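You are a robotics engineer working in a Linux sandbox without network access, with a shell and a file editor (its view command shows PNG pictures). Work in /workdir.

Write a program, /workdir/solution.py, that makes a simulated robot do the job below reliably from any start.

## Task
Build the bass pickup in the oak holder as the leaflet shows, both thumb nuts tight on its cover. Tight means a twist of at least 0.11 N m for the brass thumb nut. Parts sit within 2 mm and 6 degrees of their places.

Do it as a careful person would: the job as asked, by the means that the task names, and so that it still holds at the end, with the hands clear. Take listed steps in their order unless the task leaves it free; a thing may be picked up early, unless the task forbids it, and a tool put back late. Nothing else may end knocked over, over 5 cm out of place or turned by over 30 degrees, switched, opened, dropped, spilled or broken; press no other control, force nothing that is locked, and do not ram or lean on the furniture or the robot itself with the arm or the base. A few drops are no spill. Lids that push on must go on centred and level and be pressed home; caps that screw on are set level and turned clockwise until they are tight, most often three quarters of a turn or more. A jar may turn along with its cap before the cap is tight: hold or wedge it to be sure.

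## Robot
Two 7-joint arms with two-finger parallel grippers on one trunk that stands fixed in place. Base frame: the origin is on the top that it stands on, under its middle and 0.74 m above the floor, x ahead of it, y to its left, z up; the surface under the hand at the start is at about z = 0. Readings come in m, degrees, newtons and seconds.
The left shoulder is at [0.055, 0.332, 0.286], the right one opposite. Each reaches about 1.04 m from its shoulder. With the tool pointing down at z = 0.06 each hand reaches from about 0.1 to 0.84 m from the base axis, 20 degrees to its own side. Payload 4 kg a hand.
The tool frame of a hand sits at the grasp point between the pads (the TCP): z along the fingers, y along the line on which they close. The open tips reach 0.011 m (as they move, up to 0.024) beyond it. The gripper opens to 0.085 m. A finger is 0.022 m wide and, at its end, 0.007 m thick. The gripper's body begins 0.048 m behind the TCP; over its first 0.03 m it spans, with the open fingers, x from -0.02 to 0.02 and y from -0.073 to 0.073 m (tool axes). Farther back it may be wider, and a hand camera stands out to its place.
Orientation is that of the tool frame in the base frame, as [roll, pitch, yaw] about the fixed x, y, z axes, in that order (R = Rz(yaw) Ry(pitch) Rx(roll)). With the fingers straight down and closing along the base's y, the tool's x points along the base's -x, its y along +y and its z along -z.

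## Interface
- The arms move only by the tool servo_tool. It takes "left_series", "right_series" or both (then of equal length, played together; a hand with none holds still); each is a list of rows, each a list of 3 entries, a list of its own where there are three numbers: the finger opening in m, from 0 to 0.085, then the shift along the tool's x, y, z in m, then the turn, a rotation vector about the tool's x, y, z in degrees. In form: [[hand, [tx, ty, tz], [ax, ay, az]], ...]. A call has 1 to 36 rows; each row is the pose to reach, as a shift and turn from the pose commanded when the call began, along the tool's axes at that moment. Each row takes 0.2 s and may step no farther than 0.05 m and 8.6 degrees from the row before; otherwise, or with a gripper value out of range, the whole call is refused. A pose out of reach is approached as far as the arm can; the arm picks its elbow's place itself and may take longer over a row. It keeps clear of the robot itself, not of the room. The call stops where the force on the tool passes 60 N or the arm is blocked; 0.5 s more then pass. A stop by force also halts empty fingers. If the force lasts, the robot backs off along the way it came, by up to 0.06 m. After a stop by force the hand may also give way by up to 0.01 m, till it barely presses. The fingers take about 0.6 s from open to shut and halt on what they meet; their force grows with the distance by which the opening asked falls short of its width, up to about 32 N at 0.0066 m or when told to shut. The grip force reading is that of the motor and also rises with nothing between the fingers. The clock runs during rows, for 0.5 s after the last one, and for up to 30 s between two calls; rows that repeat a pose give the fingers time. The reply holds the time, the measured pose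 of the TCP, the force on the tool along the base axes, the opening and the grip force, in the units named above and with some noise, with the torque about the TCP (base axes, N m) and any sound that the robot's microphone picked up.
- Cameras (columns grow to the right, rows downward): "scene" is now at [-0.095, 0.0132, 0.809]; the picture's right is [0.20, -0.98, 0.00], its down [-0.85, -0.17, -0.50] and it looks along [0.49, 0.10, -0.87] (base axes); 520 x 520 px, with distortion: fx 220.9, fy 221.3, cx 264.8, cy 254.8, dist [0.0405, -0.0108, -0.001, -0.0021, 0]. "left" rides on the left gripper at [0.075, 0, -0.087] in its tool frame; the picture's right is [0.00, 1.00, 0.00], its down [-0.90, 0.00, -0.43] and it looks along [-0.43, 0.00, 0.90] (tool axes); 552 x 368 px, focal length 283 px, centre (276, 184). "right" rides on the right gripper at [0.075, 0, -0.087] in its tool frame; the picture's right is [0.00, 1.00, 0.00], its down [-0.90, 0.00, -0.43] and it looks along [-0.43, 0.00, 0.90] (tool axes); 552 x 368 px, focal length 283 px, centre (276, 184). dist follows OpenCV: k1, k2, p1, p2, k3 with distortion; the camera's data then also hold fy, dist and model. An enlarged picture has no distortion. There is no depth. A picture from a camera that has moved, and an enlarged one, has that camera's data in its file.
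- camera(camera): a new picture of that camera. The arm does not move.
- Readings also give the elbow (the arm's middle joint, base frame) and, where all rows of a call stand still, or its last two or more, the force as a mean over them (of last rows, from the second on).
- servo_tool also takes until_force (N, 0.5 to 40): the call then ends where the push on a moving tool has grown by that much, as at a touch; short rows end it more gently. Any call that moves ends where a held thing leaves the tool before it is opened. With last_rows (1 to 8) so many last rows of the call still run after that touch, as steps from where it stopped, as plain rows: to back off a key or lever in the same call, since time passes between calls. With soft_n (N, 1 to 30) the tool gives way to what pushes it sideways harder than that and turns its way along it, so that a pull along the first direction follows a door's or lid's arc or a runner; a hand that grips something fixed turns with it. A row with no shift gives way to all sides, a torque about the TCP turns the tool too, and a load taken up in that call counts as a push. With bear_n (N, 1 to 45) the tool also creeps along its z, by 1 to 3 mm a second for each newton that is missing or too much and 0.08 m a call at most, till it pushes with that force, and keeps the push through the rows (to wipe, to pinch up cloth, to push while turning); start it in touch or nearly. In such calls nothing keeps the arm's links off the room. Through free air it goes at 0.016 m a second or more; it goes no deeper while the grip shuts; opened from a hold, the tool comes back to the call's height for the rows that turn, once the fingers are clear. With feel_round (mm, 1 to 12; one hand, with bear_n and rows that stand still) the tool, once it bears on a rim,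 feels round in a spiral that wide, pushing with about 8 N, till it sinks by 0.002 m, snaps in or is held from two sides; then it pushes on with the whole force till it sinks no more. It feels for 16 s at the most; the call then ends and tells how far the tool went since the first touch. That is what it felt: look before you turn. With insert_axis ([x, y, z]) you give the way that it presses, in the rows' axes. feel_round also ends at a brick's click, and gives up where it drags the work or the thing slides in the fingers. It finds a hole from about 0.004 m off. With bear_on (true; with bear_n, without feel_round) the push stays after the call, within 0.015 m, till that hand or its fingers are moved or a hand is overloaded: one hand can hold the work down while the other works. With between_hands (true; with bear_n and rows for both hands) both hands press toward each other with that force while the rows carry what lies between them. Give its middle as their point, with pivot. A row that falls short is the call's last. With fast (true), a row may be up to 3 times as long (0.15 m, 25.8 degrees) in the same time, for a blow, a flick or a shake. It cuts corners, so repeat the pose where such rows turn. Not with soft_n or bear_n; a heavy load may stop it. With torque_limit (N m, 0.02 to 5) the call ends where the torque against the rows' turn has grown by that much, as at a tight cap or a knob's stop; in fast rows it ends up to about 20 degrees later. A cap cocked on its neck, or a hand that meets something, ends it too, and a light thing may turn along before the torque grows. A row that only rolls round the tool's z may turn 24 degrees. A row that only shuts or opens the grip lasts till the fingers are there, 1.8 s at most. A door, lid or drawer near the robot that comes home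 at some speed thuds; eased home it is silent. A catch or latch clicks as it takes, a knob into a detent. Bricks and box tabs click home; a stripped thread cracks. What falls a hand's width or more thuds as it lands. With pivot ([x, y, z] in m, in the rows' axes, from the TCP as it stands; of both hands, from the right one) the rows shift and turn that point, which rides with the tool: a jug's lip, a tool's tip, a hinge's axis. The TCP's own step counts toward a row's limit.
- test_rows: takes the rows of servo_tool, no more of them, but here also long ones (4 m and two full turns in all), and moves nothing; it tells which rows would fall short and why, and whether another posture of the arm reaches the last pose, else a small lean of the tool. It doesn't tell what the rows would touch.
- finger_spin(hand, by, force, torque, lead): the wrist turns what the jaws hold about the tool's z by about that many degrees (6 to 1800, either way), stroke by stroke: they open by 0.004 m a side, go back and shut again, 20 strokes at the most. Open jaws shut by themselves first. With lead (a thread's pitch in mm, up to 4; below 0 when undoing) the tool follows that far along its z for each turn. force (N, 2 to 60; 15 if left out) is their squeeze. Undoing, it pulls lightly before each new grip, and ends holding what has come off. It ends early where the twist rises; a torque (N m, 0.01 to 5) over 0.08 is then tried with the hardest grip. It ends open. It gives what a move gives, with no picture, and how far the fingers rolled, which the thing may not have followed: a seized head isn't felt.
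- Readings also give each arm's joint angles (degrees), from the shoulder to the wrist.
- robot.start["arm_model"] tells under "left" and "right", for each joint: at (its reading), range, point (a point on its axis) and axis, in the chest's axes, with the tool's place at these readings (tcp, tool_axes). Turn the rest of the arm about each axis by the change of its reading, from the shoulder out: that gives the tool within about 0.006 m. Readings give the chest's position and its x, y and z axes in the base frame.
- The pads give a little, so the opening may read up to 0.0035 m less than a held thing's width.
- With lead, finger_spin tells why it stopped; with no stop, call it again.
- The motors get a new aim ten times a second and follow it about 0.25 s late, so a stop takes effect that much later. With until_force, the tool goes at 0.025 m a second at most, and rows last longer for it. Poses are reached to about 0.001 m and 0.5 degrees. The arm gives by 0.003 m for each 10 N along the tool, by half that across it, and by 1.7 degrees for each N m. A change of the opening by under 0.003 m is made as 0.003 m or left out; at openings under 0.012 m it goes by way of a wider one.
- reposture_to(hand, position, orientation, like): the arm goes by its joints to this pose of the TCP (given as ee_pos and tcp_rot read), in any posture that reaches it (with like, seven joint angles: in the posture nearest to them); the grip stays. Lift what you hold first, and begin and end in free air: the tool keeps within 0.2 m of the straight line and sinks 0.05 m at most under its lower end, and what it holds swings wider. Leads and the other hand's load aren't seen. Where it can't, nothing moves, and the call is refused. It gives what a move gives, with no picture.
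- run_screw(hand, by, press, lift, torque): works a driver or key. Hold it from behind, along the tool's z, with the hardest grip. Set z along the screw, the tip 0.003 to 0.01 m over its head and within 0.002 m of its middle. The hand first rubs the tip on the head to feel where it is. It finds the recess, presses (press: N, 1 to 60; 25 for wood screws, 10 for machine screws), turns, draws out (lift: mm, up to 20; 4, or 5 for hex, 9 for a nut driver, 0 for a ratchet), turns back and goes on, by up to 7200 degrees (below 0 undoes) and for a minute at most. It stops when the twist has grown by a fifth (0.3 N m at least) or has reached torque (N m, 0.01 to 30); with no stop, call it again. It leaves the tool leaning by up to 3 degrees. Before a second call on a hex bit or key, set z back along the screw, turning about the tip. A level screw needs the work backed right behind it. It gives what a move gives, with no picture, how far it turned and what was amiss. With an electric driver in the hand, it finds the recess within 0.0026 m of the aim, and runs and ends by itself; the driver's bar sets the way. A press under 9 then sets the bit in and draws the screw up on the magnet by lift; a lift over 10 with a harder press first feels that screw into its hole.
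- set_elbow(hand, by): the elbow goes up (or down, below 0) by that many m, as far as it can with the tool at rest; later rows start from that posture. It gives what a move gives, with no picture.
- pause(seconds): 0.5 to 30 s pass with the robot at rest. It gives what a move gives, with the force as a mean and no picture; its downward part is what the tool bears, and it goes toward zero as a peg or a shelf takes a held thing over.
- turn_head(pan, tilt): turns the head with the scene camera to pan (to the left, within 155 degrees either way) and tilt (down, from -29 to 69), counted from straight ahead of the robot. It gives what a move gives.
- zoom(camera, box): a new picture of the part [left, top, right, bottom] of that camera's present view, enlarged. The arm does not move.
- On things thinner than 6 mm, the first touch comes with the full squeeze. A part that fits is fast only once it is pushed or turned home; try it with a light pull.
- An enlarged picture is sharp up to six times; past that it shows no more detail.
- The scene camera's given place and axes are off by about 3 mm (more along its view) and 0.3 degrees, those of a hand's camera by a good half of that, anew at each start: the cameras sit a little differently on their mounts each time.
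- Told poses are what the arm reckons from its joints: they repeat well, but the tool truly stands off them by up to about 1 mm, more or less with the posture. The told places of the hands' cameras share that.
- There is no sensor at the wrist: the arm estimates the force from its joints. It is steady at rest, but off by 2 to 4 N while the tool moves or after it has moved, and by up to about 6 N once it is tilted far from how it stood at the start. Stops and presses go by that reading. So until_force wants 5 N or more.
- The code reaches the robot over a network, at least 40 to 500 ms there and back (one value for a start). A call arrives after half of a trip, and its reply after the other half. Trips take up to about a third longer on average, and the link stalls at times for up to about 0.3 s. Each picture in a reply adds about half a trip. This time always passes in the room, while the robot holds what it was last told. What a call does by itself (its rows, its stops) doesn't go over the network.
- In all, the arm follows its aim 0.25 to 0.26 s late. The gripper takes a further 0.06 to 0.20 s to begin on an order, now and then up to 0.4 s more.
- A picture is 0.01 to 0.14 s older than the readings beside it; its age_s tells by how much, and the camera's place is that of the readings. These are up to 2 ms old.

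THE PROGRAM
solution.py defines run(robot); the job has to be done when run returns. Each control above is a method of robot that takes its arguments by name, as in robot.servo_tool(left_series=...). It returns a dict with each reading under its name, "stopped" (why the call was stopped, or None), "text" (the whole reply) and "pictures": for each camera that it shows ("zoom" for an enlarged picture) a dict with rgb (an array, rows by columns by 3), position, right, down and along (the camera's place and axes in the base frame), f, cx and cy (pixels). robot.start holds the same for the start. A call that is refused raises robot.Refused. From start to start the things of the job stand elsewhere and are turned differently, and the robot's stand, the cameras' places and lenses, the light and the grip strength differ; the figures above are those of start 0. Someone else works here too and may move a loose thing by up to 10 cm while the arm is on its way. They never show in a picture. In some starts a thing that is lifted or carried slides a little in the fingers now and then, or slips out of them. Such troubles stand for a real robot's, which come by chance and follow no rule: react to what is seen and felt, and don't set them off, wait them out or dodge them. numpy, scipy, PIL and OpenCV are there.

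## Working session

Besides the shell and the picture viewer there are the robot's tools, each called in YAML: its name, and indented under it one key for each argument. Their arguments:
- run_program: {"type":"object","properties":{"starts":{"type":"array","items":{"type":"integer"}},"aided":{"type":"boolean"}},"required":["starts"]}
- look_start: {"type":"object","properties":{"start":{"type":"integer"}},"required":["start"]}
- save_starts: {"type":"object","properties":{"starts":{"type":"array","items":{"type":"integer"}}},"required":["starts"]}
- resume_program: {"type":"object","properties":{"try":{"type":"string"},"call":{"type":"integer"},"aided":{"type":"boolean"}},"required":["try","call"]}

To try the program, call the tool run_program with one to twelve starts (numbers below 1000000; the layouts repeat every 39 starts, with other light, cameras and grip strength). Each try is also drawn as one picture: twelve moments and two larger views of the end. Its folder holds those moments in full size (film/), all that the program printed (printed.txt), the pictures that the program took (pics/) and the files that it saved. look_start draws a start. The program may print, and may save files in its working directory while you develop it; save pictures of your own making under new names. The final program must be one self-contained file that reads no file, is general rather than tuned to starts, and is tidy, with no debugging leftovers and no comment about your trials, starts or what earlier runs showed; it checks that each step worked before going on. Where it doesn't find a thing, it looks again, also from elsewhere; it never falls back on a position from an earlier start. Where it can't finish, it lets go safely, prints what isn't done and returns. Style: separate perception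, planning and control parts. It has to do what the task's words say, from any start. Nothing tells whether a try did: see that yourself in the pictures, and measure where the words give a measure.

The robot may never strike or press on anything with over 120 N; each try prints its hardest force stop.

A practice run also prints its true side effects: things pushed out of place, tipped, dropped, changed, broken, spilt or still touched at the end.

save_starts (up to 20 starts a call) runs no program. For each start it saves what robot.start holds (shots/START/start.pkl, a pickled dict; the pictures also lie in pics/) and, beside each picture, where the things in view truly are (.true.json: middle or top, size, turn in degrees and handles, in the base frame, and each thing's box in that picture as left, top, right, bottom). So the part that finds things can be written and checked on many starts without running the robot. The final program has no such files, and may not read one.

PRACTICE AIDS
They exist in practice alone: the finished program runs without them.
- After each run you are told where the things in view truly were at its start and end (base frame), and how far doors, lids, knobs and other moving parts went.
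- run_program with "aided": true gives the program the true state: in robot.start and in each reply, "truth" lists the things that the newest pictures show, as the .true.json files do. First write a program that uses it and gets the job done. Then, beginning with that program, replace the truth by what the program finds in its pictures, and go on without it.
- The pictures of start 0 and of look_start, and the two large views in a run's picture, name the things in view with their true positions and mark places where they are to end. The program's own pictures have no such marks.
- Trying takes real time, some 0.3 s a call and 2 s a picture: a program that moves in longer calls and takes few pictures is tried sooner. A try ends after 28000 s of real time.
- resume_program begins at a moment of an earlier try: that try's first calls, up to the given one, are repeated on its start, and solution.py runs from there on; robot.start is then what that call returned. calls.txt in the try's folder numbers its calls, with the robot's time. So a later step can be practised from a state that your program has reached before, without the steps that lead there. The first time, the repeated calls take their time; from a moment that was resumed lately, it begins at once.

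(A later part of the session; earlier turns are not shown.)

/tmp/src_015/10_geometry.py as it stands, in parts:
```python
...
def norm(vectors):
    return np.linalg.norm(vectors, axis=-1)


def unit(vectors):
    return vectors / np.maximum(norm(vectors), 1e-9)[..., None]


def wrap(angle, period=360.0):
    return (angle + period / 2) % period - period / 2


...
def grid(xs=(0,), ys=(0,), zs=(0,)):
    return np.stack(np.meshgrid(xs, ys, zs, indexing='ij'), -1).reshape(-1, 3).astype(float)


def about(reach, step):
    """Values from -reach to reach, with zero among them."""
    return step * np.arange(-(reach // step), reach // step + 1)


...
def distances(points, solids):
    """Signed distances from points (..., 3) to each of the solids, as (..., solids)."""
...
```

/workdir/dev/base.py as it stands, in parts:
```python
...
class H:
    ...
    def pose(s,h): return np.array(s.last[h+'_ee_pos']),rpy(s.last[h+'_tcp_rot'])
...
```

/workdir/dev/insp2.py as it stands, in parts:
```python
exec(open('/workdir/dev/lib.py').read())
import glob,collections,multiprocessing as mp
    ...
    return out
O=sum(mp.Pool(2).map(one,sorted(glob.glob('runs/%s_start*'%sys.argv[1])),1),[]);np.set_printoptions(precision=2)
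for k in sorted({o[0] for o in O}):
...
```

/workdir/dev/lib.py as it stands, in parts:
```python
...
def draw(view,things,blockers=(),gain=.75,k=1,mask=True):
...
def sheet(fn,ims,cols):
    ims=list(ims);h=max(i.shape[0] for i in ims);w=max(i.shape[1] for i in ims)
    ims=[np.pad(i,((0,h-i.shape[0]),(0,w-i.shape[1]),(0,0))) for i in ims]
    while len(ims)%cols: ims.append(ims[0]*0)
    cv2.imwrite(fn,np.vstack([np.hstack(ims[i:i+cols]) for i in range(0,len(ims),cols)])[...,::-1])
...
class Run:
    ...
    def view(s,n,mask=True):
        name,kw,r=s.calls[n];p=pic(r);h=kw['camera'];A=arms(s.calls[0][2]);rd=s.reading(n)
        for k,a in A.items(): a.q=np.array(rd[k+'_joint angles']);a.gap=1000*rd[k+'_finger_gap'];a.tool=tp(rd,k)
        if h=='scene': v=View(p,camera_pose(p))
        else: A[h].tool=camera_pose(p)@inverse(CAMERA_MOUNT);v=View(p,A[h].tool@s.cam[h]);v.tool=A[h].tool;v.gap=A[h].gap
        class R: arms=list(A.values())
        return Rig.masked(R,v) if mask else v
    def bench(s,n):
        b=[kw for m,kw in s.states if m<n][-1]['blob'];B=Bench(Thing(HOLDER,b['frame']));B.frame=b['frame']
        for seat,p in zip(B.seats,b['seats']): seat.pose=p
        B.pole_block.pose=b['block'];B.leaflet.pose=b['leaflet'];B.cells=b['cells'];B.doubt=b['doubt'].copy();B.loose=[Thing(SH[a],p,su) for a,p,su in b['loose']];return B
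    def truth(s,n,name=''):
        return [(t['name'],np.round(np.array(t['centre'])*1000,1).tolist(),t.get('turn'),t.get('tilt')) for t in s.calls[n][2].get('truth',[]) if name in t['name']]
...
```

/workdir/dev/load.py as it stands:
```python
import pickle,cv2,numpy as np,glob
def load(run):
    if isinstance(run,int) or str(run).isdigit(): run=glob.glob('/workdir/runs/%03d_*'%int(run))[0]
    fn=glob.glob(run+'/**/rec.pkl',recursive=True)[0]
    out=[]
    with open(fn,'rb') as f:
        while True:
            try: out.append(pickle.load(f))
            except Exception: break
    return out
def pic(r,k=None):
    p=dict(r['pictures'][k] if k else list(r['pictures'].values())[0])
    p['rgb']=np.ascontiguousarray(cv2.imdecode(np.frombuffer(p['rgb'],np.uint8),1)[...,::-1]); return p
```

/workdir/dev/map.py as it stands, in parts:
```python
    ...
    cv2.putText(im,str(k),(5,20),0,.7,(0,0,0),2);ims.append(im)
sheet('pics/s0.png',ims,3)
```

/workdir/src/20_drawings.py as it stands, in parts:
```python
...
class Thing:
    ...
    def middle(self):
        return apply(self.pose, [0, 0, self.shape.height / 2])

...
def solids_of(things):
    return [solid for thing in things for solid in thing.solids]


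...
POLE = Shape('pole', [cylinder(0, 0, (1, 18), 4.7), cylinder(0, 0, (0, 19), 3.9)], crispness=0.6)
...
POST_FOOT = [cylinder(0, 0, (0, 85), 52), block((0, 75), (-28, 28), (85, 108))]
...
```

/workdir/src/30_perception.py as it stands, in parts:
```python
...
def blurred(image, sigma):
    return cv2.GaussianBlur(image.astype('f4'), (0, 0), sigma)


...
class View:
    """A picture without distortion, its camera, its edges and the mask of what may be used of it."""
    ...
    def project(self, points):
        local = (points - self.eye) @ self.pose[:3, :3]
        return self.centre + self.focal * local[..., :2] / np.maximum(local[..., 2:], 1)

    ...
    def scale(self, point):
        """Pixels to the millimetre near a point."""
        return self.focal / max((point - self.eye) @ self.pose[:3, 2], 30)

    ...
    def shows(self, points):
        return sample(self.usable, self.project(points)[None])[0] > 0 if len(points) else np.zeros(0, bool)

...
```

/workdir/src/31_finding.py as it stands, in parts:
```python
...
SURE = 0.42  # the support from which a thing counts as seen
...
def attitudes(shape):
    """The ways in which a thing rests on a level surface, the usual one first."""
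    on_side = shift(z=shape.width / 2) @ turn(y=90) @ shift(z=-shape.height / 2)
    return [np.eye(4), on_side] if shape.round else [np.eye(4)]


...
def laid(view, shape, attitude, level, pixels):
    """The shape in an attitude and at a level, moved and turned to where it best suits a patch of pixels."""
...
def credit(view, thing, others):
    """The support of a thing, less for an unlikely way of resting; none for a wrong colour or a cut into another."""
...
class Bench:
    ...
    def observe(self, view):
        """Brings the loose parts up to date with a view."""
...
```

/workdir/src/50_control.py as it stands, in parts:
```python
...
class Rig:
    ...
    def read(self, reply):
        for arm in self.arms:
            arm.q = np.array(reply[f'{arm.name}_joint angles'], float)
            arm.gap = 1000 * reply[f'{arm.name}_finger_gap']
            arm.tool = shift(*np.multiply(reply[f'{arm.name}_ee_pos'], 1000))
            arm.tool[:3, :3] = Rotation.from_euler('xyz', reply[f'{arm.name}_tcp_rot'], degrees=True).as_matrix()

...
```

```bash
cd /workdir; export OMP_NUM_THREADS=1; grep -n "22\.5, 304" runs/018_start0/log.txt | head -2 | cut -c1-250; grep "pole@\[2[2-5][0-9]\.[0-9], -[0-9]" runs/018_start0/log.txt | cut -c1-220 | head; cat > dev/seen.py <<'E'
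exec(open('/workdir/dev/lib.py').read())
# seen.py scale run:call,call ...  : replays observe on those pictures and draws the loose things afterwards, truth in red
ims=[];k=float(sys.argv[1])
for a in sys.argv[2:]:
    r,ns=a.split(':');R=Run(r)
    for n in map(int,ns.split(',')):
        B=R.bench(n);v=R.view(n);m=v.usable.copy();b4=list(B.loose);B.observe(v);v.usable=m
        im=draw(v,[t for t in B.loose if v.shows(t.middle[None])[0]],k=k,gain=.6);cv2.putText(im,f'{r}:{n}',(5,15),0,.5,(255,0,0),1);ims.append(im)
        for t in R.calls[n][2].get('truth',[]): cv2.circle(im,tuple((v.project(np.array(t['centre'])*1000)*k).clip(-999,9999).astype(int).tolist()),3,(255,0,0),-1)
        print(r,n,'gone',[(t.shape.name,t.middle.round().tolist()) for t in b4 if t not in B.loose],'new',[(t.shape.name,t.middle.round().tolist(),round(t.lean),round(t.support,2)) for t in B.loose if t not in b4])
sheet('pics/s0.png',ims,3 if k<1.3 else 2)
E
python3 - <<'E'
exec(open('/workdir/dev/lib.py').read())
R=Run('018_0');last=None
for n in sorted(R.calls):
    for t in R.truth(n,'steel pole'):
        if t[1][2]<7 or t[1][0]<100: print(n,R.calls[n][0],R.calls[n][1].get('camera'),t[1],end='; ') if n<330 else 0
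E
```

```text
257: 262  85.5 look_at [[22.5, 304.0, 4.7]] -> view
281: 284  93.5 look_at [[22.5, 304.0, 4.7]] -> view
  17  23.1 observe gone [] new ['base plate@[429.7, 106.5, 18.8] h70 up1.00 s0.53', 'pole@[221.1, -18.6, 4.7] h-60 up-0.00 s0.55', 'pole@[401.5, 223.1, 9.5] h-0 up1.00 s0.84']
  44  41.4 observe gone ['pole@[226.7, -18.0, 4.7] h-60 up-0.00 s0.55'] new []
 289 100.0 observe gone [] new ['pole@[227.8, -7.5, 9.5] h0 up1.00 s0.43']
 289 100.3 fetching [pole@[227.8, -7.5, 9.5] h0 up1.00 s0.43, Move(right [227.8, -7.5, 33.2] tilt0 yaw120 gap25 c1.4)]
 291 101.5 fetching [pole@[228.9, -8.6, 9.5] h0 up1.00 s0.38, Move(right [228.9, -8.6, 33.2] tilt0 yaw120 gap25 c0.7)]
 297 101.8 fetching [pole@[228.9, -8.6, 9.5] h0 up1.00 s0.38, Move(right [228.9, -8.6, 33.2] tilt0 yaw60 gap25 c1.4)]
 299 102.8 observe gone ['pole@[228.9, -8.6, 9.5] h0 up1.00 s0.38'] new []
0 start None [229.0, -16.0, 5.0]; 1 reposture_to None [229.0, -16.0, 5.0]; 2 reposture_to None [229.0, -16.0, 5.0]; 3 servo_tool None [229.0, -16.0, 5.0]; 4 zoom left [229.0, -16.0, 5.0]; 5 reposture_to None [229.0, -16.0, 5.0]; 6 reposture_to None [229.0, -16.0, 5.0]; 7 servo_tool None [229.0, -16.0, 5.0]; 8 zoom right [229.0, -16.0, 5.0]; 9 zoom scene [229.0, -16.0, 5.0]; 10 zoom scene [229.0, -16.0, 5.0]; 11 zoom scene [229.0, -16.0, 5.0]; 12 zoom scene [229.0, -16.0, 5.0]; 13 zoom scene [229.0, -16.0, 5.0]; 14 zoom scene [229.0, -16.0, 5.0]; 15 zoom scene [229.0, -16.0, 5.0]; 16 zoom scene [229.0, -16.0, 5.0]; 17 zoom scene [229.0, -16.0, 5.0]; 18 zoom scene [229.0, -16.0, 5.0]; 19 zoom scene [229.0, -16.0, 5.0]; 20 zoom scene [229.0, -16.0, 5.0]; 21 zoom scene [229.0, -16.0, 5.0]; 22 reposture_to None [229.0, -16.0, 5.0]; 23 reposture_to None [229.0, -16.0, 5.0]; 24 zoom right [229.0, -16.0, 5.0]; 25 reposture_to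 None [229.0, -16.0, 5.0]; 26 zoom right [229.0, -16.0, 5.0]; 27 servo_tool None [229.0, -16.0, 5.0]; 28 servo_tool None [229.0, -16.0, 5.0]; 29 servo_tool None [229.0, -16.0, 5.0]; 30 servo_tool None [229.0, -16.0, 5.0]; 31 reposture_to None [229.0, -16.0, 5.0]; 32 zoom right [229.0, -16.0, 5.0]; 33 servo_tool None [229.0, -16.0, 5.0]; 34 servo_tool None [229.0, -16.0, 5.0]; 35 zoom right [229.0, -16.0, 5.0]; 36 servo_tool None [229.0, -16.0, 5.0]; 37 servo_tool None [229.0, -16.0, 5.0]; 38 servo_tool None [229.0, -16.0, 5.0]; 39 servo_tool None [229.0, -16.0, 5.0]; 40 servo_tool None [229.0, -16.0, 5.0]; 41 reposture_to None [229.0, -16.0, 5.0]; 42 zoom right [229.0, -16.0, 5.0]; 43 reposture_to None [229.0, -16.0, 5.0]; 44 zoom right [229.0, -16.0, 5.0]; 45 servo_tool None [229.0, -16.0, 5.0]; 46 servo_tool None [229.0, -16.0, 5.0]; 47 servo_tool None [229.0, -16.0, 5.0]; 48 servo_tool None [229.0, -16.0, 5.0]; 49 reposture_to None [229.0, -16.0, 5.0]; 50 zoom right [229.0, -16.0, 5.0]; 51 servo_tool None [229.0, -16.0, 5.0]; 52 servo_tool None [229.0, -16.0, 5.0]; 53 zoom right [229.0, -16.0, 5.0]; 54 servo_tool None [229.0, -16.0, 5.0]; 55 servo_tool None [229.0, -16.0, 5.0]; 56 servo_tool None [229.0, -16.0, 5.0]; 57 servo_tool None [229.0, -16.0, 5.0]; 58 servo_tool None [229.0, -16.0, 5.0]; 59 reposture_to None [229.0, -16.0, 5.0]; 60 zoom right [229.0, -16.0, 5.0]; 61 reposture_to None [229.0, -16.0, 5.0]; 62 zoom right [229.0, -16.0, 5.0]; 63 servo_tool None [229.0, -16.0, 5.0]; 64 servo_tool None [229.0, -16.0, 5.0]; 65 servo_tool None [229.0, -16.0, 5.0]; 66 servo_tool None [229.0, -16.0, 5.0]; 67 servo_tool None [229.0, -16.0, 5.0]; 68 servo_tool None [229.0, -16.0, 5.0]; 69 reposture_to None [229.0, -16.0, 5.0]; 70 zoom right [229.0, -16.0, 5.0]; 71 reposture_to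 None [229.0, -16.0, 5.0]; 72 zoom right [229.0, -16.0, 5.0]; 73 servo_tool None [229.0, -16.0, 5.0]; 74 servo_tool None [229.0, -16.0, 5.0]; 75 servo_tool None [229.0, -16.0, 5.0]; 76 servo_tool None [229.0, -16.0, 5.0]; 77 reposture_to None [229.0, -16.0, 5.0]; 78 zoom right [229.0, -16.0, 5.0]; 79 servo_tool None [229.0, -16.0, 5.0]; 80 servo_tool None [229.0, -16.0, 5.0]; 81 zoom right [229.0, -16.0, 5.0]; 82 servo_tool None [229.0, -16.0, 5.0]; 83 servo_tool None [229.0, -16.0, 5.0]; 84 servo_tool None [229.0, -16.0, 5.0]; 85 servo_tool None [229.0, -16.0, 5.0]; 86 servo_tool None [229.0, -16.0, 5.0]; 87 reposture_to None [229.0, -16.0, 5.0]; 88 zoom right [229.0, -16.0, 5.0]; 89 reposture_to None [229.0, -16.0, 5.0]; 90 zoom right [229.0, -16.0, 5.0]; 91 servo_tool None [229.0, -16.0, 5.0]; 92 servo_tool None [229.0, -16.0, 5.0]; 93 servo_tool None [229.0, -16.0, 5.0]; 94 servo_tool None [229.0, -16.0, 5.0]; 95 reposture_to None [229.0, -16.0, 5.0]; 96 zoom right [229.0, -16.0, 5.0]; 97 servo_tool None [229.0, -16.0, 5.0]; 98 servo_tool None [229.0, -16.0, 5.0]; 99 zoom right [229.0, -16.0, 5.0]; 100 servo_tool None [229.0, -16.0, 5.0]; 101 servo_tool None [229.0, -16.0, 5.0]; 102 servo_tool None [229.0, -16.0, 5.0]; 103 servo_tool None [229.0, -16.0, 5.0]; 104 servo_tool None [229.0, -16.0, 5.0]; 105 reposture_to None [229.0, -16.0, 5.0]; 106 zoom right [229.0, -16.0, 5.0]; 107 reposture_to None [229.0, -16.0, 5.0]; 108 reposture_to None [229.0, -16.0, 5.0]; 109 reposture_to None [229.0, -16.0, 5.0]; 110 reposture_to None [229.0, -16.0, 5.0]; 111 zoom left [229.0, -16.0, 5.0]; 112 servo_tool None [229.0, -16.0, 5.0]; 113 servo_tool None [229.0, -16.0, 5.0]; 114 servo_tool None [229.0, -16.0, 5.0]; 115 servo_tool None [229.0, -16.0, 5.0]; 116 reposture_to None [229.0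, -16.0, 5.0]; 117 zoom left [229.0, -16.0, 5.0]; 118 servo_tool None [229.0, -16.0, 5.0]; 119 servo_tool None [229.0, -16.0, 5.0]; 120 zoom left [229.0, -16.0, 5.0]; 121 servo_tool None [229.0, -16.0, 5.0]; 122 servo_tool None [229.0, -16.0, 5.0]; 123 servo_tool None [229.0, -16.0, 5.0]; 124 servo_tool None [229.0, -16.0, 5.0]; 125 servo_tool None [229.0, -16.0, 5.0]; 126 reposture_to None [229.0, -16.0, 5.0]; 127 zoom left [229.0, -16.0, 5.0]; 128 reposture_to None [229.0, -16.0, 5.0]; 129 zoom left [229.0, -16.0, 5.0]; 130 servo_tool None [229.0, -16.0, 5.0]; 131 servo_tool None [229.0, -16.0, 5.0]; 132 servo_tool None [229.0, -16.0, 5.0]; 133 servo_tool None [229.0, -16.0, 5.0]; 134 reposture_to None [229.0, -16.0, 5.0]; 135 zoom left [229.0, -16.0, 5.0]; 136 servo_tool None [229.0, -16.0, 5.0]; 137 servo_tool None [229.0, -16.0, 5.0]; 138 zoom left [229.0, -16.0, 5.0]; 139 servo_tool None [229.0, -16.0, 5.0]; 140 servo_tool None [229.0, -16.0, 5.0]; 141 servo_tool None [229.0, -16.0, 5.0]; 142 servo_tool None [229.0, -16.0, 5.0]; 143 servo_tool None [229.0, -16.0, 5.0]; 144 zoom left [229.0, -16.0, 5.0]; 145 reposture_to None [229.0, -16.0, 5.0]; 146 zoom left [229.0, -16.0, 5.0]; 147 servo_tool None [229.0, -16.0, 5.0]; 148 servo_tool None [229.0, -16.0, 5.0]; 149 servo_tool None [229.0, -16.0, 5.0]; 150 servo_tool None [229.0, -16.0, 5.0]; 151 reposture_to None [229.0, -16.0, 5.0]; 152 zoom left [229.0, -16.0, 5.0]; 153 servo_tool None [229.0, -16.0, 5.0]; 154 servo_tool None [229.0, -16.0, 5.0]; 155 zoom left [229.0, -16.0, 5.0]; 156 servo_tool None [229.0, -16.0, 5.0]; 157 servo_tool None [229.0, -16.0, 5.0]; 158 servo_tool None [229.0, -16.0, 5.0]; 159 servo_tool None [229.0, -16.0, 5.0]; 160 servo_tool None [229.0, -16.0, 5.0]; 161 zoom left [229.0, -16.0, 5.0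]; 162 reposture_to None [229.0, -16.0, 5.0]; 163 zoom left [229.0, -16.0, 5.0]; 164 servo_tool None [229.0, -16.0, 5.0]; 165 servo_tool None [229.0, -16.0, 5.0]; 166 servo_tool None [229.0, -16.0, 5.0]; 167 servo_tool None [229.0, -16.0, 5.0]; 168 reposture_to None [229.0, -16.0, 5.0]; 169 zoom left [229.0, -16.0, 5.0]; 170 servo_tool None [229.0, -16.0, 5.0]; 171 servo_tool None [229.0, -16.0, 5.0]; 172 zoom left [229.0, -16.0, 5.0]; 173 servo_tool None [229.0, -16.0, 5.0]; 174 servo_tool None [229.0, -16.0, 5.0]; 175 servo_tool None [229.0, -16.0, 5.0]; 176 servo_tool None [229.0, -16.0, 5.0]; 177 servo_tool None [229.0, -16.0, 5.0]; 178 zoom left [229.0, -16.0, 5.0]; 179 reposture_to None [229.0, -16.0, 5.0]; 180 zoom left [229.0, -16.0, 5.0]; 181 servo_tool None [229.0, -16.0, 5.0]; 182 servo_tool None [229.0, -16.0, 5.0]; 183 servo_tool None [229.0, -16.0, 5.0]; 184 servo_tool None [229.0, -16.0, 5.0]; 185 reposture_to None [229.0, -16.0, 5.0]; 186 zoom left [229.0, -16.0, 5.0]; 187 servo_tool None [229.0, -16.0, 5.0]; 188 servo_tool None [229.0, -16.0, 5.0]; 189 zoom left [229.0, -16.0, 5.0]; 190 servo_tool None [229.0, -16.0, 5.0]; 191 servo_tool None [229.0, -16.0, 5.0]; 192 servo_tool None [229.0, -16.0, 5.0]; 193 servo_tool None [229.0, -16.0, 5.0]; 194 servo_tool None [229.0, -16.0, 5.0]; 195 zoom left [229.0, -16.0, 5.0]; 196 reposture_to None [229.0, -16.0, 5.0]; 197 zoom left [229.0, -16.0, 5.0]; 198 servo_tool None [229.0, -16.0, 5.0]; 199 servo_tool None [229.0, -16.0, 5.0]; 200 servo_tool None [229.0, -16.0, 5.0]; 201 servo_tool None [229.0, -16.0, 5.0]; 202 reposture_to None [229.0, -16.0, 5.0]; 203 zoom left [229.0, -16.0, 5.0]; 204 servo_tool None [229.0, -16.0, 5.0]; 205 servo_tool None [229.0, -16.0, 5.0]; 206 zoom left [229.0, -16.0, 5.0]; 207 servo_tool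 None [229.0, -16.0, 5.0]; 208 servo_tool None [229.0, -16.0, 5.0]; 209 servo_tool None [229.0, -16.0, 5.0]; 210 servo_tool None [229.0, -16.0, 5.0]; 211 servo_tool None [229.0, -16.0, 5.0]; 212 zoom left [229.0, -16.0, 5.0]; 213 reposture_to None [229.0, -16.0, 5.0]; 214 zoom left [229.0, -16.0, 5.0]; 215 servo_tool None [229.0, -16.0, 5.0]; 216 servo_tool None [229.0, -16.0, 5.0]; 217 servo_tool None [229.0, -16.0, 5.0]; 218 servo_tool None [229.0, -16.0, 5.0]; 219 reposture_to None [229.0, -16.0, 5.0]; 220 zoom left [229.0, -16.0, 5.0]; 221 servo_tool None [229.0, -16.0, 5.0]; 222 servo_tool None [229.0, -16.0, 5.0]; 223 zoom left [229.0, -16.0, 5.0]; 224 servo_tool None [229.0, -16.0, 5.0]; 225 servo_tool None [229.0, -16.0, 5.0]; 226 servo_tool None [229.0, -16.0, 5.0]; 227 servo_tool None [229.0, -16.0, 5.0]; 228 servo_tool None [229.0, -16.0, 5.0]; 229 zoom left [229.0, -16.0, 5.0]; 230 reposture_to None [229.0, -16.0, 5.0]; 231 reposture_to None [229.0, -16.0, 5.0]; 232 reposture_to None [229.0, -16.0, 5.0]; 233 reposture_to None [229.0, -16.0, 5.0]; 234 reposture_to None [229.0, -16.0, 5.0]; 235 zoom right [229.0, -16.0, 5.0]; 236 servo_tool None [229.0, -16.0, 5.0]; 237 servo_tool None [229.0, -16.0, 5.0]; 238 servo_tool None [229.0, -16.0, 5.0]; 239 servo_tool None [229.0, -16.0, 5.0]; 240 reposture_to None [229.0, -16.0, 5.0]; 241 zoom right [229.0, -16.0, 5.0]; 242 servo_tool None [229.0, -16.0, 5.0]; 243 servo_tool None [229.0, -16.0, 5.0]; 244 zoom right [229.0, -16.0, 5.0]; 245 servo_tool None [229.0, -16.0, 5.0]; 246 servo_tool None [229.0, -16.0, 5.0]; 247 servo_tool None [229.0, -16.0, 5.0]; 248 servo_tool None [229.0, -16.0, 5.0]; 249 servo_tool None [229.0, -16.0, 5.0]; 250 zoom right [229.0, -16.0, 5.0]; 251 reposture_to None [229.0, -16.0, 5.0]; 252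 zoom right [229.0, -16.0, 5.0]; 253 servo_tool None [229.0, -16.0, 5.0]; 254 servo_tool None [229.0, -16.0, 5.0]; 255 servo_tool None [229.0, -16.0, 5.0]; 256 servo_tool None [366.0, 358.0, 5.0]; 256 servo_tool None [229.0, -16.0, 5.0]; 257 servo_tool None [366.0, 358.0, 5.0]; 257 servo_tool None [229.0, -16.0, 5.0]; 258 reposture_to None [366.0, 358.0, 5.0]; 258 reposture_to None [229.0, -16.0, 5.0]; 259 zoom right [366.0, 358.0, 5.0]; 259 zoom right [229.0, -16.0, 5.0]; 260 reposture_to None [366.0, 358.0, 5.0]; 260 reposture_to None [229.0, -16.0, 5.0]; 261 reposture_to None [366.0, 358.0, 5.0]; 261 reposture_to None [229.0, -16.0, 5.0]; 262 zoom right [366.0, 358.0, 5.0]; 262 zoom right [229.0, -16.0, 5.0]; 263 reposture_to None [366.0, 358.0, 5.0]; 263 reposture_to None [229.0, -16.0, 5.0]; 264 reposture_to None [366.0, 358.0, 5.0]; 264 reposture_to None [229.0, -16.0, 5.0]; 265 reposture_to None [366.0, 358.0, 5.0]; 265 reposture_to None [229.0, -16.0, 5.0]; 266 zoom right [366.0, 358.0, 5.0]; 266 zoom right [229.0, -16.0, 5.0]; 267 servo_tool None [366.0, 358.0, 5.0]; 267 servo_tool None [229.0, -16.0, 5.0]; 268 servo_tool None [366.0, 358.0, 5.0]; 268 servo_tool None [229.0, -16.0, 5.0]; 269 servo_tool None [366.0, 358.0, 5.0]; 269 servo_tool None [229.0, -16.0, 5.0]; 270 servo_tool None [366.0, 358.0, 5.0]; 270 servo_tool None [229.0, -16.0, 5.0]; 271 reposture_to None [366.0, 358.0, 5.0]; 271 reposture_to None [229.0, -16.0, 5.0]; 272 zoom right [366.0, 358.0, 5.0]; 272 zoom right [229.0, -16.0, 5.0]; 273 servo_tool None [366.0, 358.0, 5.0]; 273 servo_tool None [229.0, -16.0, 5.0]; 274 servo_tool None [366.0, 358.0, 5.0]; 274 servo_tool None [229.0, -16.0, 5.0]; 275 zoom right [366.0, 358.0, 5.0]; 275 zoom right [229.0, -16.0, 5.0]; 276 servo_tool None [366.0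, 358.0, 5.0]; 276 servo_tool None [229.0, -16.0, 5.0]; 277 servo_tool None [366.0, 358.0, 5.0]; 277 servo_tool None [229.0, -16.0, 5.0]; 278 servo_tool None [366.0, 358.0, 5.0]; 278 servo_tool None [229.0, -16.0, 5.0]; 279 servo_tool None [366.0, 358.0, 5.0]; 279 servo_tool None [229.0, -16.0, 5.0]; 280 servo_tool None [366.0, 358.0, 5.0]; 280 servo_tool None [229.0, -16.0, 5.0]; 281 zoom right [366.0, 358.0, 5.0]; 281 zoom right [229.0, -16.0, 5.0]; 282 reposture_to None [366.0, 358.0, 5.0]; 282 reposture_to None [229.0, -16.0, 5.0]; 283 reposture_to None [366.0, 358.0, 5.0]; 283 reposture_to None [229.0, -16.0, 5.0]; 284 zoom right [366.0, 358.0, 5.0]; 284 zoom right [229.0, -16.0, 5.0]; 285 zoom right [366.0, 358.0, 5.0]; 285 zoom right [229.0, -16.0, 5.0]; 286 reposture_to None [366.0, 358.0, 5.0]; 286 reposture_to None [229.0, -16.0, 5.0]; 287 zoom right [366.0, 358.0, 5.0]; 287 zoom right [229.0, -16.0, 5.0]; 288 reposture_to None [366.0, 358.0, 5.0]; 288 reposture_to None [229.0, -16.0, 5.0]; 289 zoom right [366.0, 358.0, 5.0]; 289 zoom right [229.0, -16.0, 5.0]; 290 reposture_to None [366.0, 358.0, 5.0]; 290 reposture_to None [229.0, -16.0, 5.0]; 291 zoom right [366.0, 358.0, 5.0]; 291 zoom right [229.0, -16.0, 5.0]; 292 servo_tool None [366.0, 358.0, 5.0]; 292 servo_tool None [229.0, -16.0, 5.0]; 293 servo_tool None [366.0, 358.0, 5.0]; 293 servo_tool None [229.0, -16.0, 5.0]; 294 servo_tool None [366.0, 358.0, 5.0]; 294 servo_tool None [232.0, -14.0, 5.0]; 295 servo_tool None [366.0, 358.0, 5.0]; 295 servo_tool None [242.0, -10.0, 5.0]; 296 servo_tool None [366.0, 358.0, 5.0]; 296 servo_tool None [242.0, -10.0, 5.0]; 297 servo_tool None [366.0, 358.0, 5.0]; 297 servo_tool None [242.0, -10.0, 5.0]; 298 reposture_to None [366.0, 358.0, 5.0]; 298 reposture_to None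 [242.0, -10.0, 5.0]; 299 zoom right [366.0, 358.0, 5.0]; 299 zoom right [242.0, -10.0, 5.0]; 300 reposture_to None [366.0, 358.0, 5.0]; 300 reposture_to None [242.0, -10.0, 5.0]; 301 zoom right [366.0, 358.0, 5.0]; 301 zoom right [242.0, -10.0, 5.0]; 302 reposture_to None [366.0, 358.0, 5.0]; 302 reposture_to None [242.0, -10.0, 5.0]; 303 zoom right [366.0, 358.0, 5.0]; 303 zoom right [242.0, -10.0, 5.0]; 304 reposture_to None [366.0, 358.0, 5.0]; 304 reposture_to None [242.0, -10.0, 5.0]; 305 zoom right [366.0, 358.0, 5.0]; 305 zoom right [242.0, -10.0, 5.0]; 306 reposture_to None [366.0, 358.0, 5.0]; 306 reposture_to None [242.0, -10.0, 5.0]; 307 reposture_to None [366.0, 358.0, 5.0]; 307 reposture_to None [242.0, -10.0, 5.0]; 308 zoom right [366.0, 358.0, 5.0]; 308 zoom right [242.0, -10.0, 5.0]; 309 reposture_to None [366.0, 358.0, 5.0]; 309 reposture_to None [242.0, -10.0, 5.0]; 310 zoom right [366.0, 358.0, 5.0]; 310 zoom right [242.0, -10.0, 5.0]; 311 reposture_to None [366.0, 358.0, 5.0]; 311 reposture_to None [242.0, -10.0, 5.0]; 312 zoom right [366.0, 358.0, 5.0]; 312 zoom right [242.0, -10.0, 5.0]; 313 reposture_to None [366.0, 358.0, 5.0]; 313 reposture_to None [242.0, -10.0, 5.0]; 314 zoom right [366.0, 358.0, 5.0]; 314 zoom right [242.0, -10.0, 5.0]; 315 reposture_to None [366.0, 358.0, 5.0]; 315 reposture_to None [242.0, -10.0, 5.0]; 316 zoom right [366.0, 358.0, 5.0]; 316 zoom right [242.0, -10.0, 5.0]; 317 reposture_to None [366.0, 358.0, 5.0]; 317 reposture_to None [242.0, -10.0, 5.0]; 318 zoom right [366.0, 358.0, 5.0]; 318 zoom right [242.0, -10.0, 5.0]; 319 reposture_to None [366.0, 358.0, 5.0]; 319 reposture_to None [242.0, -10.0, 5.0]; 320 zoom right [366.0, 358.0, 5.0]; 320 zoom right [242.0, -10.0, 5.0]; 321 reposture_to None [366.0, 358.0, 5.0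]; 321 reposture_to None [242.0, -10.0, 5.0]; 322 zoom right [366.0, 358.0, 5.0]; 322 zoom right [242.0, -10.0, 5.0]; 323 reposture_to None [366.0, 358.0, 5.0]; 323 reposture_to None [242.0, -10.0, 5.0]; 324 reposture_to None [366.0, 358.0, 5.0]; 324 reposture_to None [242.0, -10.0, 5.0]; 325 reposture_to None [366.0, 358.0, 5.0]; 325 reposture_to None [242.0, -10.0, 5.0]; 326 zoom right [366.0, 358.0, 5.0]; 326 zoom right [242.0, -10.0, 5.0]; 327 reposture_to None [366.0, 358.0, 5.0]; 327 reposture_to None [242.0, -10.0, 5.0]; 328 reposture_to None [366.0, 358.0, 5.0]; 328 reposture_to None [242.0, -10.0, 5.0]; 329 reposture_to None [366.0, 358.0, 5.0]; 329 reposture_to None [242.0, -10.0, 5.0]; 
```

```bash
cd /workdir; export OMP_NUM_THREADS=1 OPENBLAS_NUM_THREADS=1; cat > dev/lyset.py <<'E'
# collects the views that show a lying pole
exec(open('/workdir/dev/lib.py').read())
import glob,multiprocessing as mp
def one(d):
    R=Run(d);out=[];seen={}
    for n,(name,kw,r) in R.calls.items():
        if name!='zoom' or n<9: continue
        T=[t for t in r.get('truth',[]) if t['name']=='steel pole' and t['tilt']>30]
        if not T: continue
        v=R.view(n)
        for t in T:
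            c=np.array(t['centre'])*1000
            if not v.shows(c+grid((-12,12),(-12,12))).all() or kw['camera']!='scene' and norm(c-v.tool[:3,3])<40: continue
            key=(tuple(c.round()),tuple((v.eye/25).round()),round(v.scale(c)))
            if key in seen: continue
            seen[key]=1;out.append((d[5:].replace('start',''),n,kw['camera'],c,t['yaw'],t['tilt'],v.scale(c)))
    return out
O=sum(mp.Pool(2).map(one,sorted(sum((glob.glob('runs/%s_start*'%a) for a in sys.argv[1:]),[])),1),[])
pickle.dump(O,open('dev/lyset.pkl','wb'))
import collections;print(len(O),collections.Counter((o[0],tuple(o[3].round().astype(int).tolist())) for o in O if o[2]!='scene'))
E
python3 dev/lyset.py 01[4578]
cat > dev/lyshow.py <<'E'
exec(open('/workdir/dev/lib.py').read())
O=[o for o in pickle.load(open('dev/lyset.pkl','rb')) if o[2]!='scene'];rng=np.random.default_rng(int(sys.argv[1]));import collections
G=collections.defaultdict(list)
for o in O: G[o[0],tuple(o[3].round())].append(o)
P=[g[i] for g in G.values() for i in rng.permutation(len(g))[:4]][:72];RR={};ims=[]
for r,n,cam,c,yaw,tilt,s in P:
    R=RR.get(r) or RR.setdefault(r,Run(r));v=R.view(n,False);u=v.project(c);k=3.2/s
    im=cv2.warpAffine(v.rgb,np.array([[k,0,68-k*u[0]],[0,k,68-k*u[1]]]),(136,136),flags=cv2.INTER_CUBIC);cv2.putText(im,'%s:%d %.1f'%(r[1:],n,s),(2,10),0,.36,(255,0,0),1);ims.append(im)
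sheet('pics/s0.png',ims,12)
E
python3 dev/lyshow.py 0
```

```text
119 Counter({('017_2', (451, 142, 5)): 22, ('017_12', (451, 342, 5)): 16, ('018_2', (451, 142, 5)): 8, ('018_20', (148, 235, 5)): 8, ('018_12', (451, 342, 5)): 7, ('018_19', (265, 234, 6)): 6, ('018_0', (229, -16, 5)): 5, ('018_0', (242, -10, 5)): 5, ('018_10', (174, 58, 5)): 5, ('018_2', (451, 151, 5)): 4, ('015_0', (229, -16, 5)): 3, ('015_3', (346, 139, 46)): 3, ('018_0', (366, 358, 5)): 3, ('018_10', (322, 113, 37)): 3, ('017_13', (179, 284, 5)): 2, ('018_10', (160, 60, 5)): 2, ('018_10', (323, 114, 37)): 2, ('014_0', (229, -16, 5)): 1, ('017_13', (261, 161, 5)): 1})
```

View /workdir/pics/s0.png

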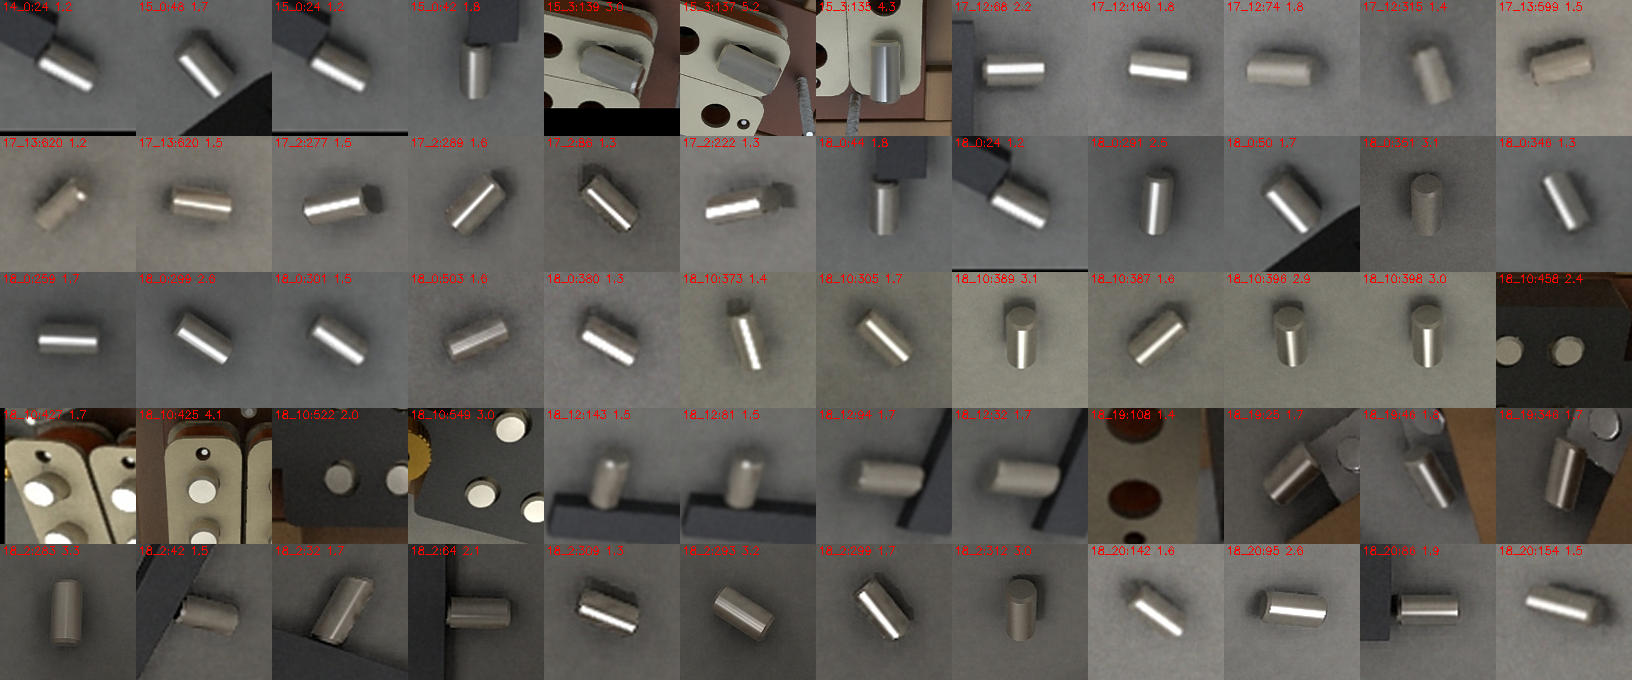

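```bash
cd /workdir; export OMP_NUM_THREADS=1 OPENBLAS_NUM_THREADS=1; cat > dev/poleset.py <<'E'
# cached samples: lying poles, standing poles and empty bench
exec(open('/workdir/dev/lib.py').read())
import glob,multiprocessing as mp
def one(d):
    R=Run(d);out=[];seen={};rng=np.random.default_rng(1)
    for n,(name,kw,r) in R.calls.items():
        if name!='zoom' or n<9 or not R.states: continue
        T=[t for t in r.get('truth',[]) if t['name']=='steel pole' and t['centre'][2]<.012]
        T=[t for t in T if 30<t['tilt']<150 or rng.random()<(.06 if kw['camera']=='scene' else .012)]
        if not T: continue
        v=R.view(n);p=pic(r)
        for t in T:
            c=np.array(t['centre'])*1000
            if not v.shows(c+grid((-12,12),(-12,12))).all() or kw['camera']!='scene' and norm(c-v.tool[:3,3])<40: continue
            if np.hypot(*(c[:2]-[55,332]))<130 or v.scale(c)<.75: continue
            key=(tuple(c.round()),tuple((v.eye/25).round()),round(v.scale(c)))
            if key in seen: continue
            if distances(np.linspace(c,v.eye,60)[2:],solids_of(R.bench(max(n,R.states[0][0]+1)).built)+POST_FOOT).min()<3: continue
            seen[key]=1;out.append(dict(run=d[5:].replace('start',''),n=n,cam=kw['camera'],c=c,yaw=t['yaw'],lying=30<t['tilt']<150,scale=v.scale(c),pic=p,pose=v.pose,usable=v.usable))
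    return out
O=sum(mp.Pool(2).map(one,sorted(sum((glob.glob('runs/%s_start*'%a) for a in sys.argv[1:]),[])),1),[])
pickle.dump(O,open('/tmp/poleset.pkl','wb'))
import collections;print(collections.Counter((o['lying'],o['cam']=='scene') for o in O))
E
python3 dev/poleset.py 01[578]
cat > dev/poleev.py <<'E'
exec(open('/workdir/dev/lib.py').read())
import multiprocessing as mp,os
O=pickle.load(open('/tmp/poleset.pkl','rb'))
if os.environ.get('X'): exec(open(os.environ['X']).read())
def disc_at(v,c):
    s=v.scale(c);d=grid(about(9*s,.7*s),about(9*s,.7*s))[:,:2];return d[norm(d)<9*s]+v.project(c)
def one(i):
    o=O[i];v=View(o['pic'],o['pose']);v.usable=o['usable'].copy();rng=np.random.default_rng(i);c=o['c'];v=prep(v)
    px=disc_at(v,c+np.r_[rng.uniform(-3,3,2),0]);t0=time.process_time()
    f=[laid(v,POLE,a,0,px) for a in attitudes(POLE)];cr=[credit(v,t,[]) for t in f];t=f[int(o['lying'])];dt=time.process_time()-t0
    ax=np.degrees(np.arctan2(t.pose[1,2],t.pose[0,2]));e=norm((t.middle-c)[:2])
    neg=0
    for _ in range(20):
        p=c+np.r_[rng.uniform(-45,45,2),0]
        if norm(p-c)>32 and v.shows(p+grid((-12,12),(-12,12))).all():
            g=[laid(v,POLE,a,0,disc_at(v,p)) for a in attitudes(POLE)];neg=[credit(v,t,[]) for t in g];break
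    else: g=[];neg=[0,0]
    return cr[0],cr[1],e,wrap(ax-o['yaw'],180),neg[0],neg[1],dt,[t.pose for t in f],[t.pose for t in g]
if 'prep' not in globals(): prep=lambda v:v
if __name__=='__main__':
    Rs=mp.Pool(2).map(one,range(len(O)),8);A=np.array([r[:7] for r in Rs]);L=np.array([o['lying'] for o in O]);S=np.array([o['cam']=='scene' for o in O]);np.set_printoptions(precision=2)
    pickle.dump(Rs,open('/tmp/poleev.pkl','wb'))
    for nm,m in(('lying hand',L&~S),('lying head',L&S),('stand hand',~L&~S),('stand head',~L&S)):
        a=A[m];k=int('ly' in nm);lim=7 if 'head' in nm else 2.5
        print(nm,len(a),'good',((a[:,k]>SURE)&(a[:,k]>a[:,1-k])&(a[:,2]<lim)).sum(),'wrong class',((a[:,1-k]>SURE)&(a[:,k]<a[:,1-k])).sum(),'off',((a[:,k]>SURE)&(a[:,2]>lim)).sum(),'own',np.percentile(a[:,k],[5,25,50]),'other',np.percentile(a[:,1-k],[50,95]),'err',np.percentile(a[:,2],[50,90]),'yaw',np.percentile(abs(a[:,3]),[50,90]) if k else '')
    print('neg',np.percentile(A[:,4:6],[50,80,90],axis=0).T.tolist().__repr__()[:0],np.percentile(A[:,4],[50,80,90]),np.percentile(A[:,5],[50,80,90]),'time %.2f'%A[:,6].mean())
E
python3 dev/poleev.py
```

```text
Counter({(True, False): 96, (False, True): 39, (False, False): 13, (True, True): 11})
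lying hand 96 good 12 wrong class 3 off 9 own [0.14 0.26 0.33] other [0.27 0.47] err [4.38 9.42] yaw [87.51 89.58]
lying head 11 good 0 wrong class 1 off 0 own [0.25 0.31 0.33] other [0.25 0.43] err [5.38 8.19] yaw [84.06 86.87]
stand hand 13 good 12 wrong class 0 off 1 own [0.59 0.68 0.74] other [0.36 0.53] err [1.25 2.14] yaw 
stand head 39 good 27 wrong class 0 off 7 own [0.21 0.71 0.77] other [0.37 0.56] err [4.03 9.08] yaw 
neg  [0.09 0.12 0.14] [0.06 0.1  0.13] time 0.03
```

```bash
cd /workdir; export OMP_NUM_THREADS=1 OPENBLAS_NUM_THREADS=1; sed -i "s/wrap(ax-o\['yaw'\],180)/wrap(ax-o['yaw']-90,180)/" dev/poleev.py; sed -i 's/else .012)/else .06)/' dev/poleset.py; python3 dev/poleset.py 01[578]
cat > dev/x1.py <<'E'
MODE=os.environ.get('M','0 3 1').split();CL,CS,SG=map(float,MODE)
def prep(self):
    lin=(self.rgb.astype('f4') / 255) ** 2.2
    if CL>0: m=np.median(lin[::4,::4]);lin=np.minimum(lin,CL*m)
    if CL<0: m=np.median(lin[::4,::4]);lin=lin/(1+lin/(-CL*m))
    light = blurred(lin, SG)
    smooth = np.dstack([light.mean(2), 1.8 * (light[..., 0] - light[..., 2])])
    dx, dy = cv2.Sobel(smooth, -1, 1, 0), cv2.Sobel(smooth, -1, 0, 1)
    self.tensor = blurred(np.dstack([(dx * dx - dy * dy).sum(2), 2 * (dx * dy).sum(2)]), 0.7)
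    energy, glow = norm(self.tensor), blurred(smooth[..., 0] + 0.01, 3) ** 1.4
    self.grain = 5 * glow * np.percentile(energy / glow, 40) + 1e-9
    crest = np.maximum(energy - blurred(energy, CS), 0) if CS else .4*energy
    self.field = unit(self.tensor) * (crest / (energy + self.grain))[..., None]
    return self
E
for m in "0 3 1" "1.5 3 1" "1.2 3 1" "1.5 2 .7" "-1 2 .7" "1.5 0 .7"; do echo "== $m"; X=dev/x1.py M="$m" python3 dev/poleev.py | grep -v "lying head"; done
```

```text
Counter({(False, False): 98, (True, False): 96, (False, True): 39, (True, True): 11})
== 0 3 1
lying hand 96 good 13 wrong class 2 off 11 own [0.11 0.25 0.34] other [0.27 0.47] err [ 4.18 10.55] yaw [ 2.49 85.43]
stand hand 98 good 97 wrong class 0 off 1 own [0.57 0.65 0.72] other [0.33 0.56] err [0.99 1.92] yaw 
stand head 39 good 27 wrong class 0 off 10 own [0.49 0.72 0.77] other [0.37 0.59] err [ 4.38 10.31] yaw 
neg  [0.1  0.13 0.18] [0.06 0.11 0.16] time 0.03
== 1.5 3 1
lying hand 96 good 30 wrong class 7 off 10 own [0.18 0.31 0.41] other [0.32 0.52] err [2.8  8.77] yaw [ 2.1  84.82]
stand hand 98 good 93 wrong class 1 off 1 own [0.46 0.61 0.73] other [0.33 0.56] err [1.01 1.88] yaw 
stand head 39 good 27 wrong class 0 off 10 own [0.47 0.72 0.77] other [0.39 0.61] err [ 4.38 10.27] yaw 
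neg  [0.1  0.14 0.18] [0.07 0.12 0.18] time 0.03
== 1.2 3 1
lying hand 96 good 34 wrong class 10 off 8 own [0.21 0.33 0.42] other [0.32 0.53] err [2.13 8.14] yaw [ 2.65 77.64]
stand hand 98 good 88 wrong class 2 off 3 own [0.42 0.58 0.71] other [0.33 0.56] err [1.06 2.01] yaw 
stand head 39 good 27 wrong class 0 off 10 own [0.45 0.7  0.76] other [0.39 0.57] err [ 4.38 10.27] yaw 
neg  [0.12 0.18 0.21] [0.09 0.16 0.22] time 0.03
== 1.5 2 .7
lying hand 96 good 42 wrong class 4 off 9 own [0.2  0.33 0.43] other [0.32 0.51] err [2.01 8.53] yaw [ 1.79 68.39]
stand hand 98 good 95 wrong class 0 off 1 own [0.49 0.63 0.77] other [0.35 0.58] err [1.01 1.87] yaw 
stand head 39 good 27 wrong class 0 off 10 own [0.56 0.77 0.8 ] other [0.39 0.63] err [ 4.33 10.75] yaw 
neg  [0.11 0.15 0.18] [0.08 0.13 0.17] time 0.04
== -1 2 .7
lying hand 96 good 42 wrong class 7 off 8 own [0.27 0.36 0.46] other [0.34 0.57] err [2.02 5.57] yaw [ 1.47 22.55]
stand hand 98 good 97 wrong class 0 off 1 own [0.62 0.73 0.83] other [0.39 0.65] err [1.  1.9] yaw 
stand head 39 good 27 wrong class 0 off 10 own [0.63 0.86 0.92] other [0.4  0.66] err [ 4.27 10.75] yaw 
neg  [0.1  0.15 0.22] [0.07 0.12 0.18] time 0.03
== 1.5 0 .7
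lying hand 96 good 44 wrong class 6 off 8 own [0.23 0.36 0.46] other [0.33 0.51] err [1.26 3.57] yaw [ 1.9  15.09]
stand hand 98 good 95 wrong class 0 off 1 own [0.5  0.63 0.77] other [0.35 0.57] err [1.   1.87] yaw 
stand head 39 good 27 wrong class 0 off 11 own [0.66 0.77 0.83] other [0.41 0.63] err [ 4.33 10.73] yaw 
neg  [0.11 0.16 0.2 ] [0.08 0.13 0.2 ] time 0.03
```

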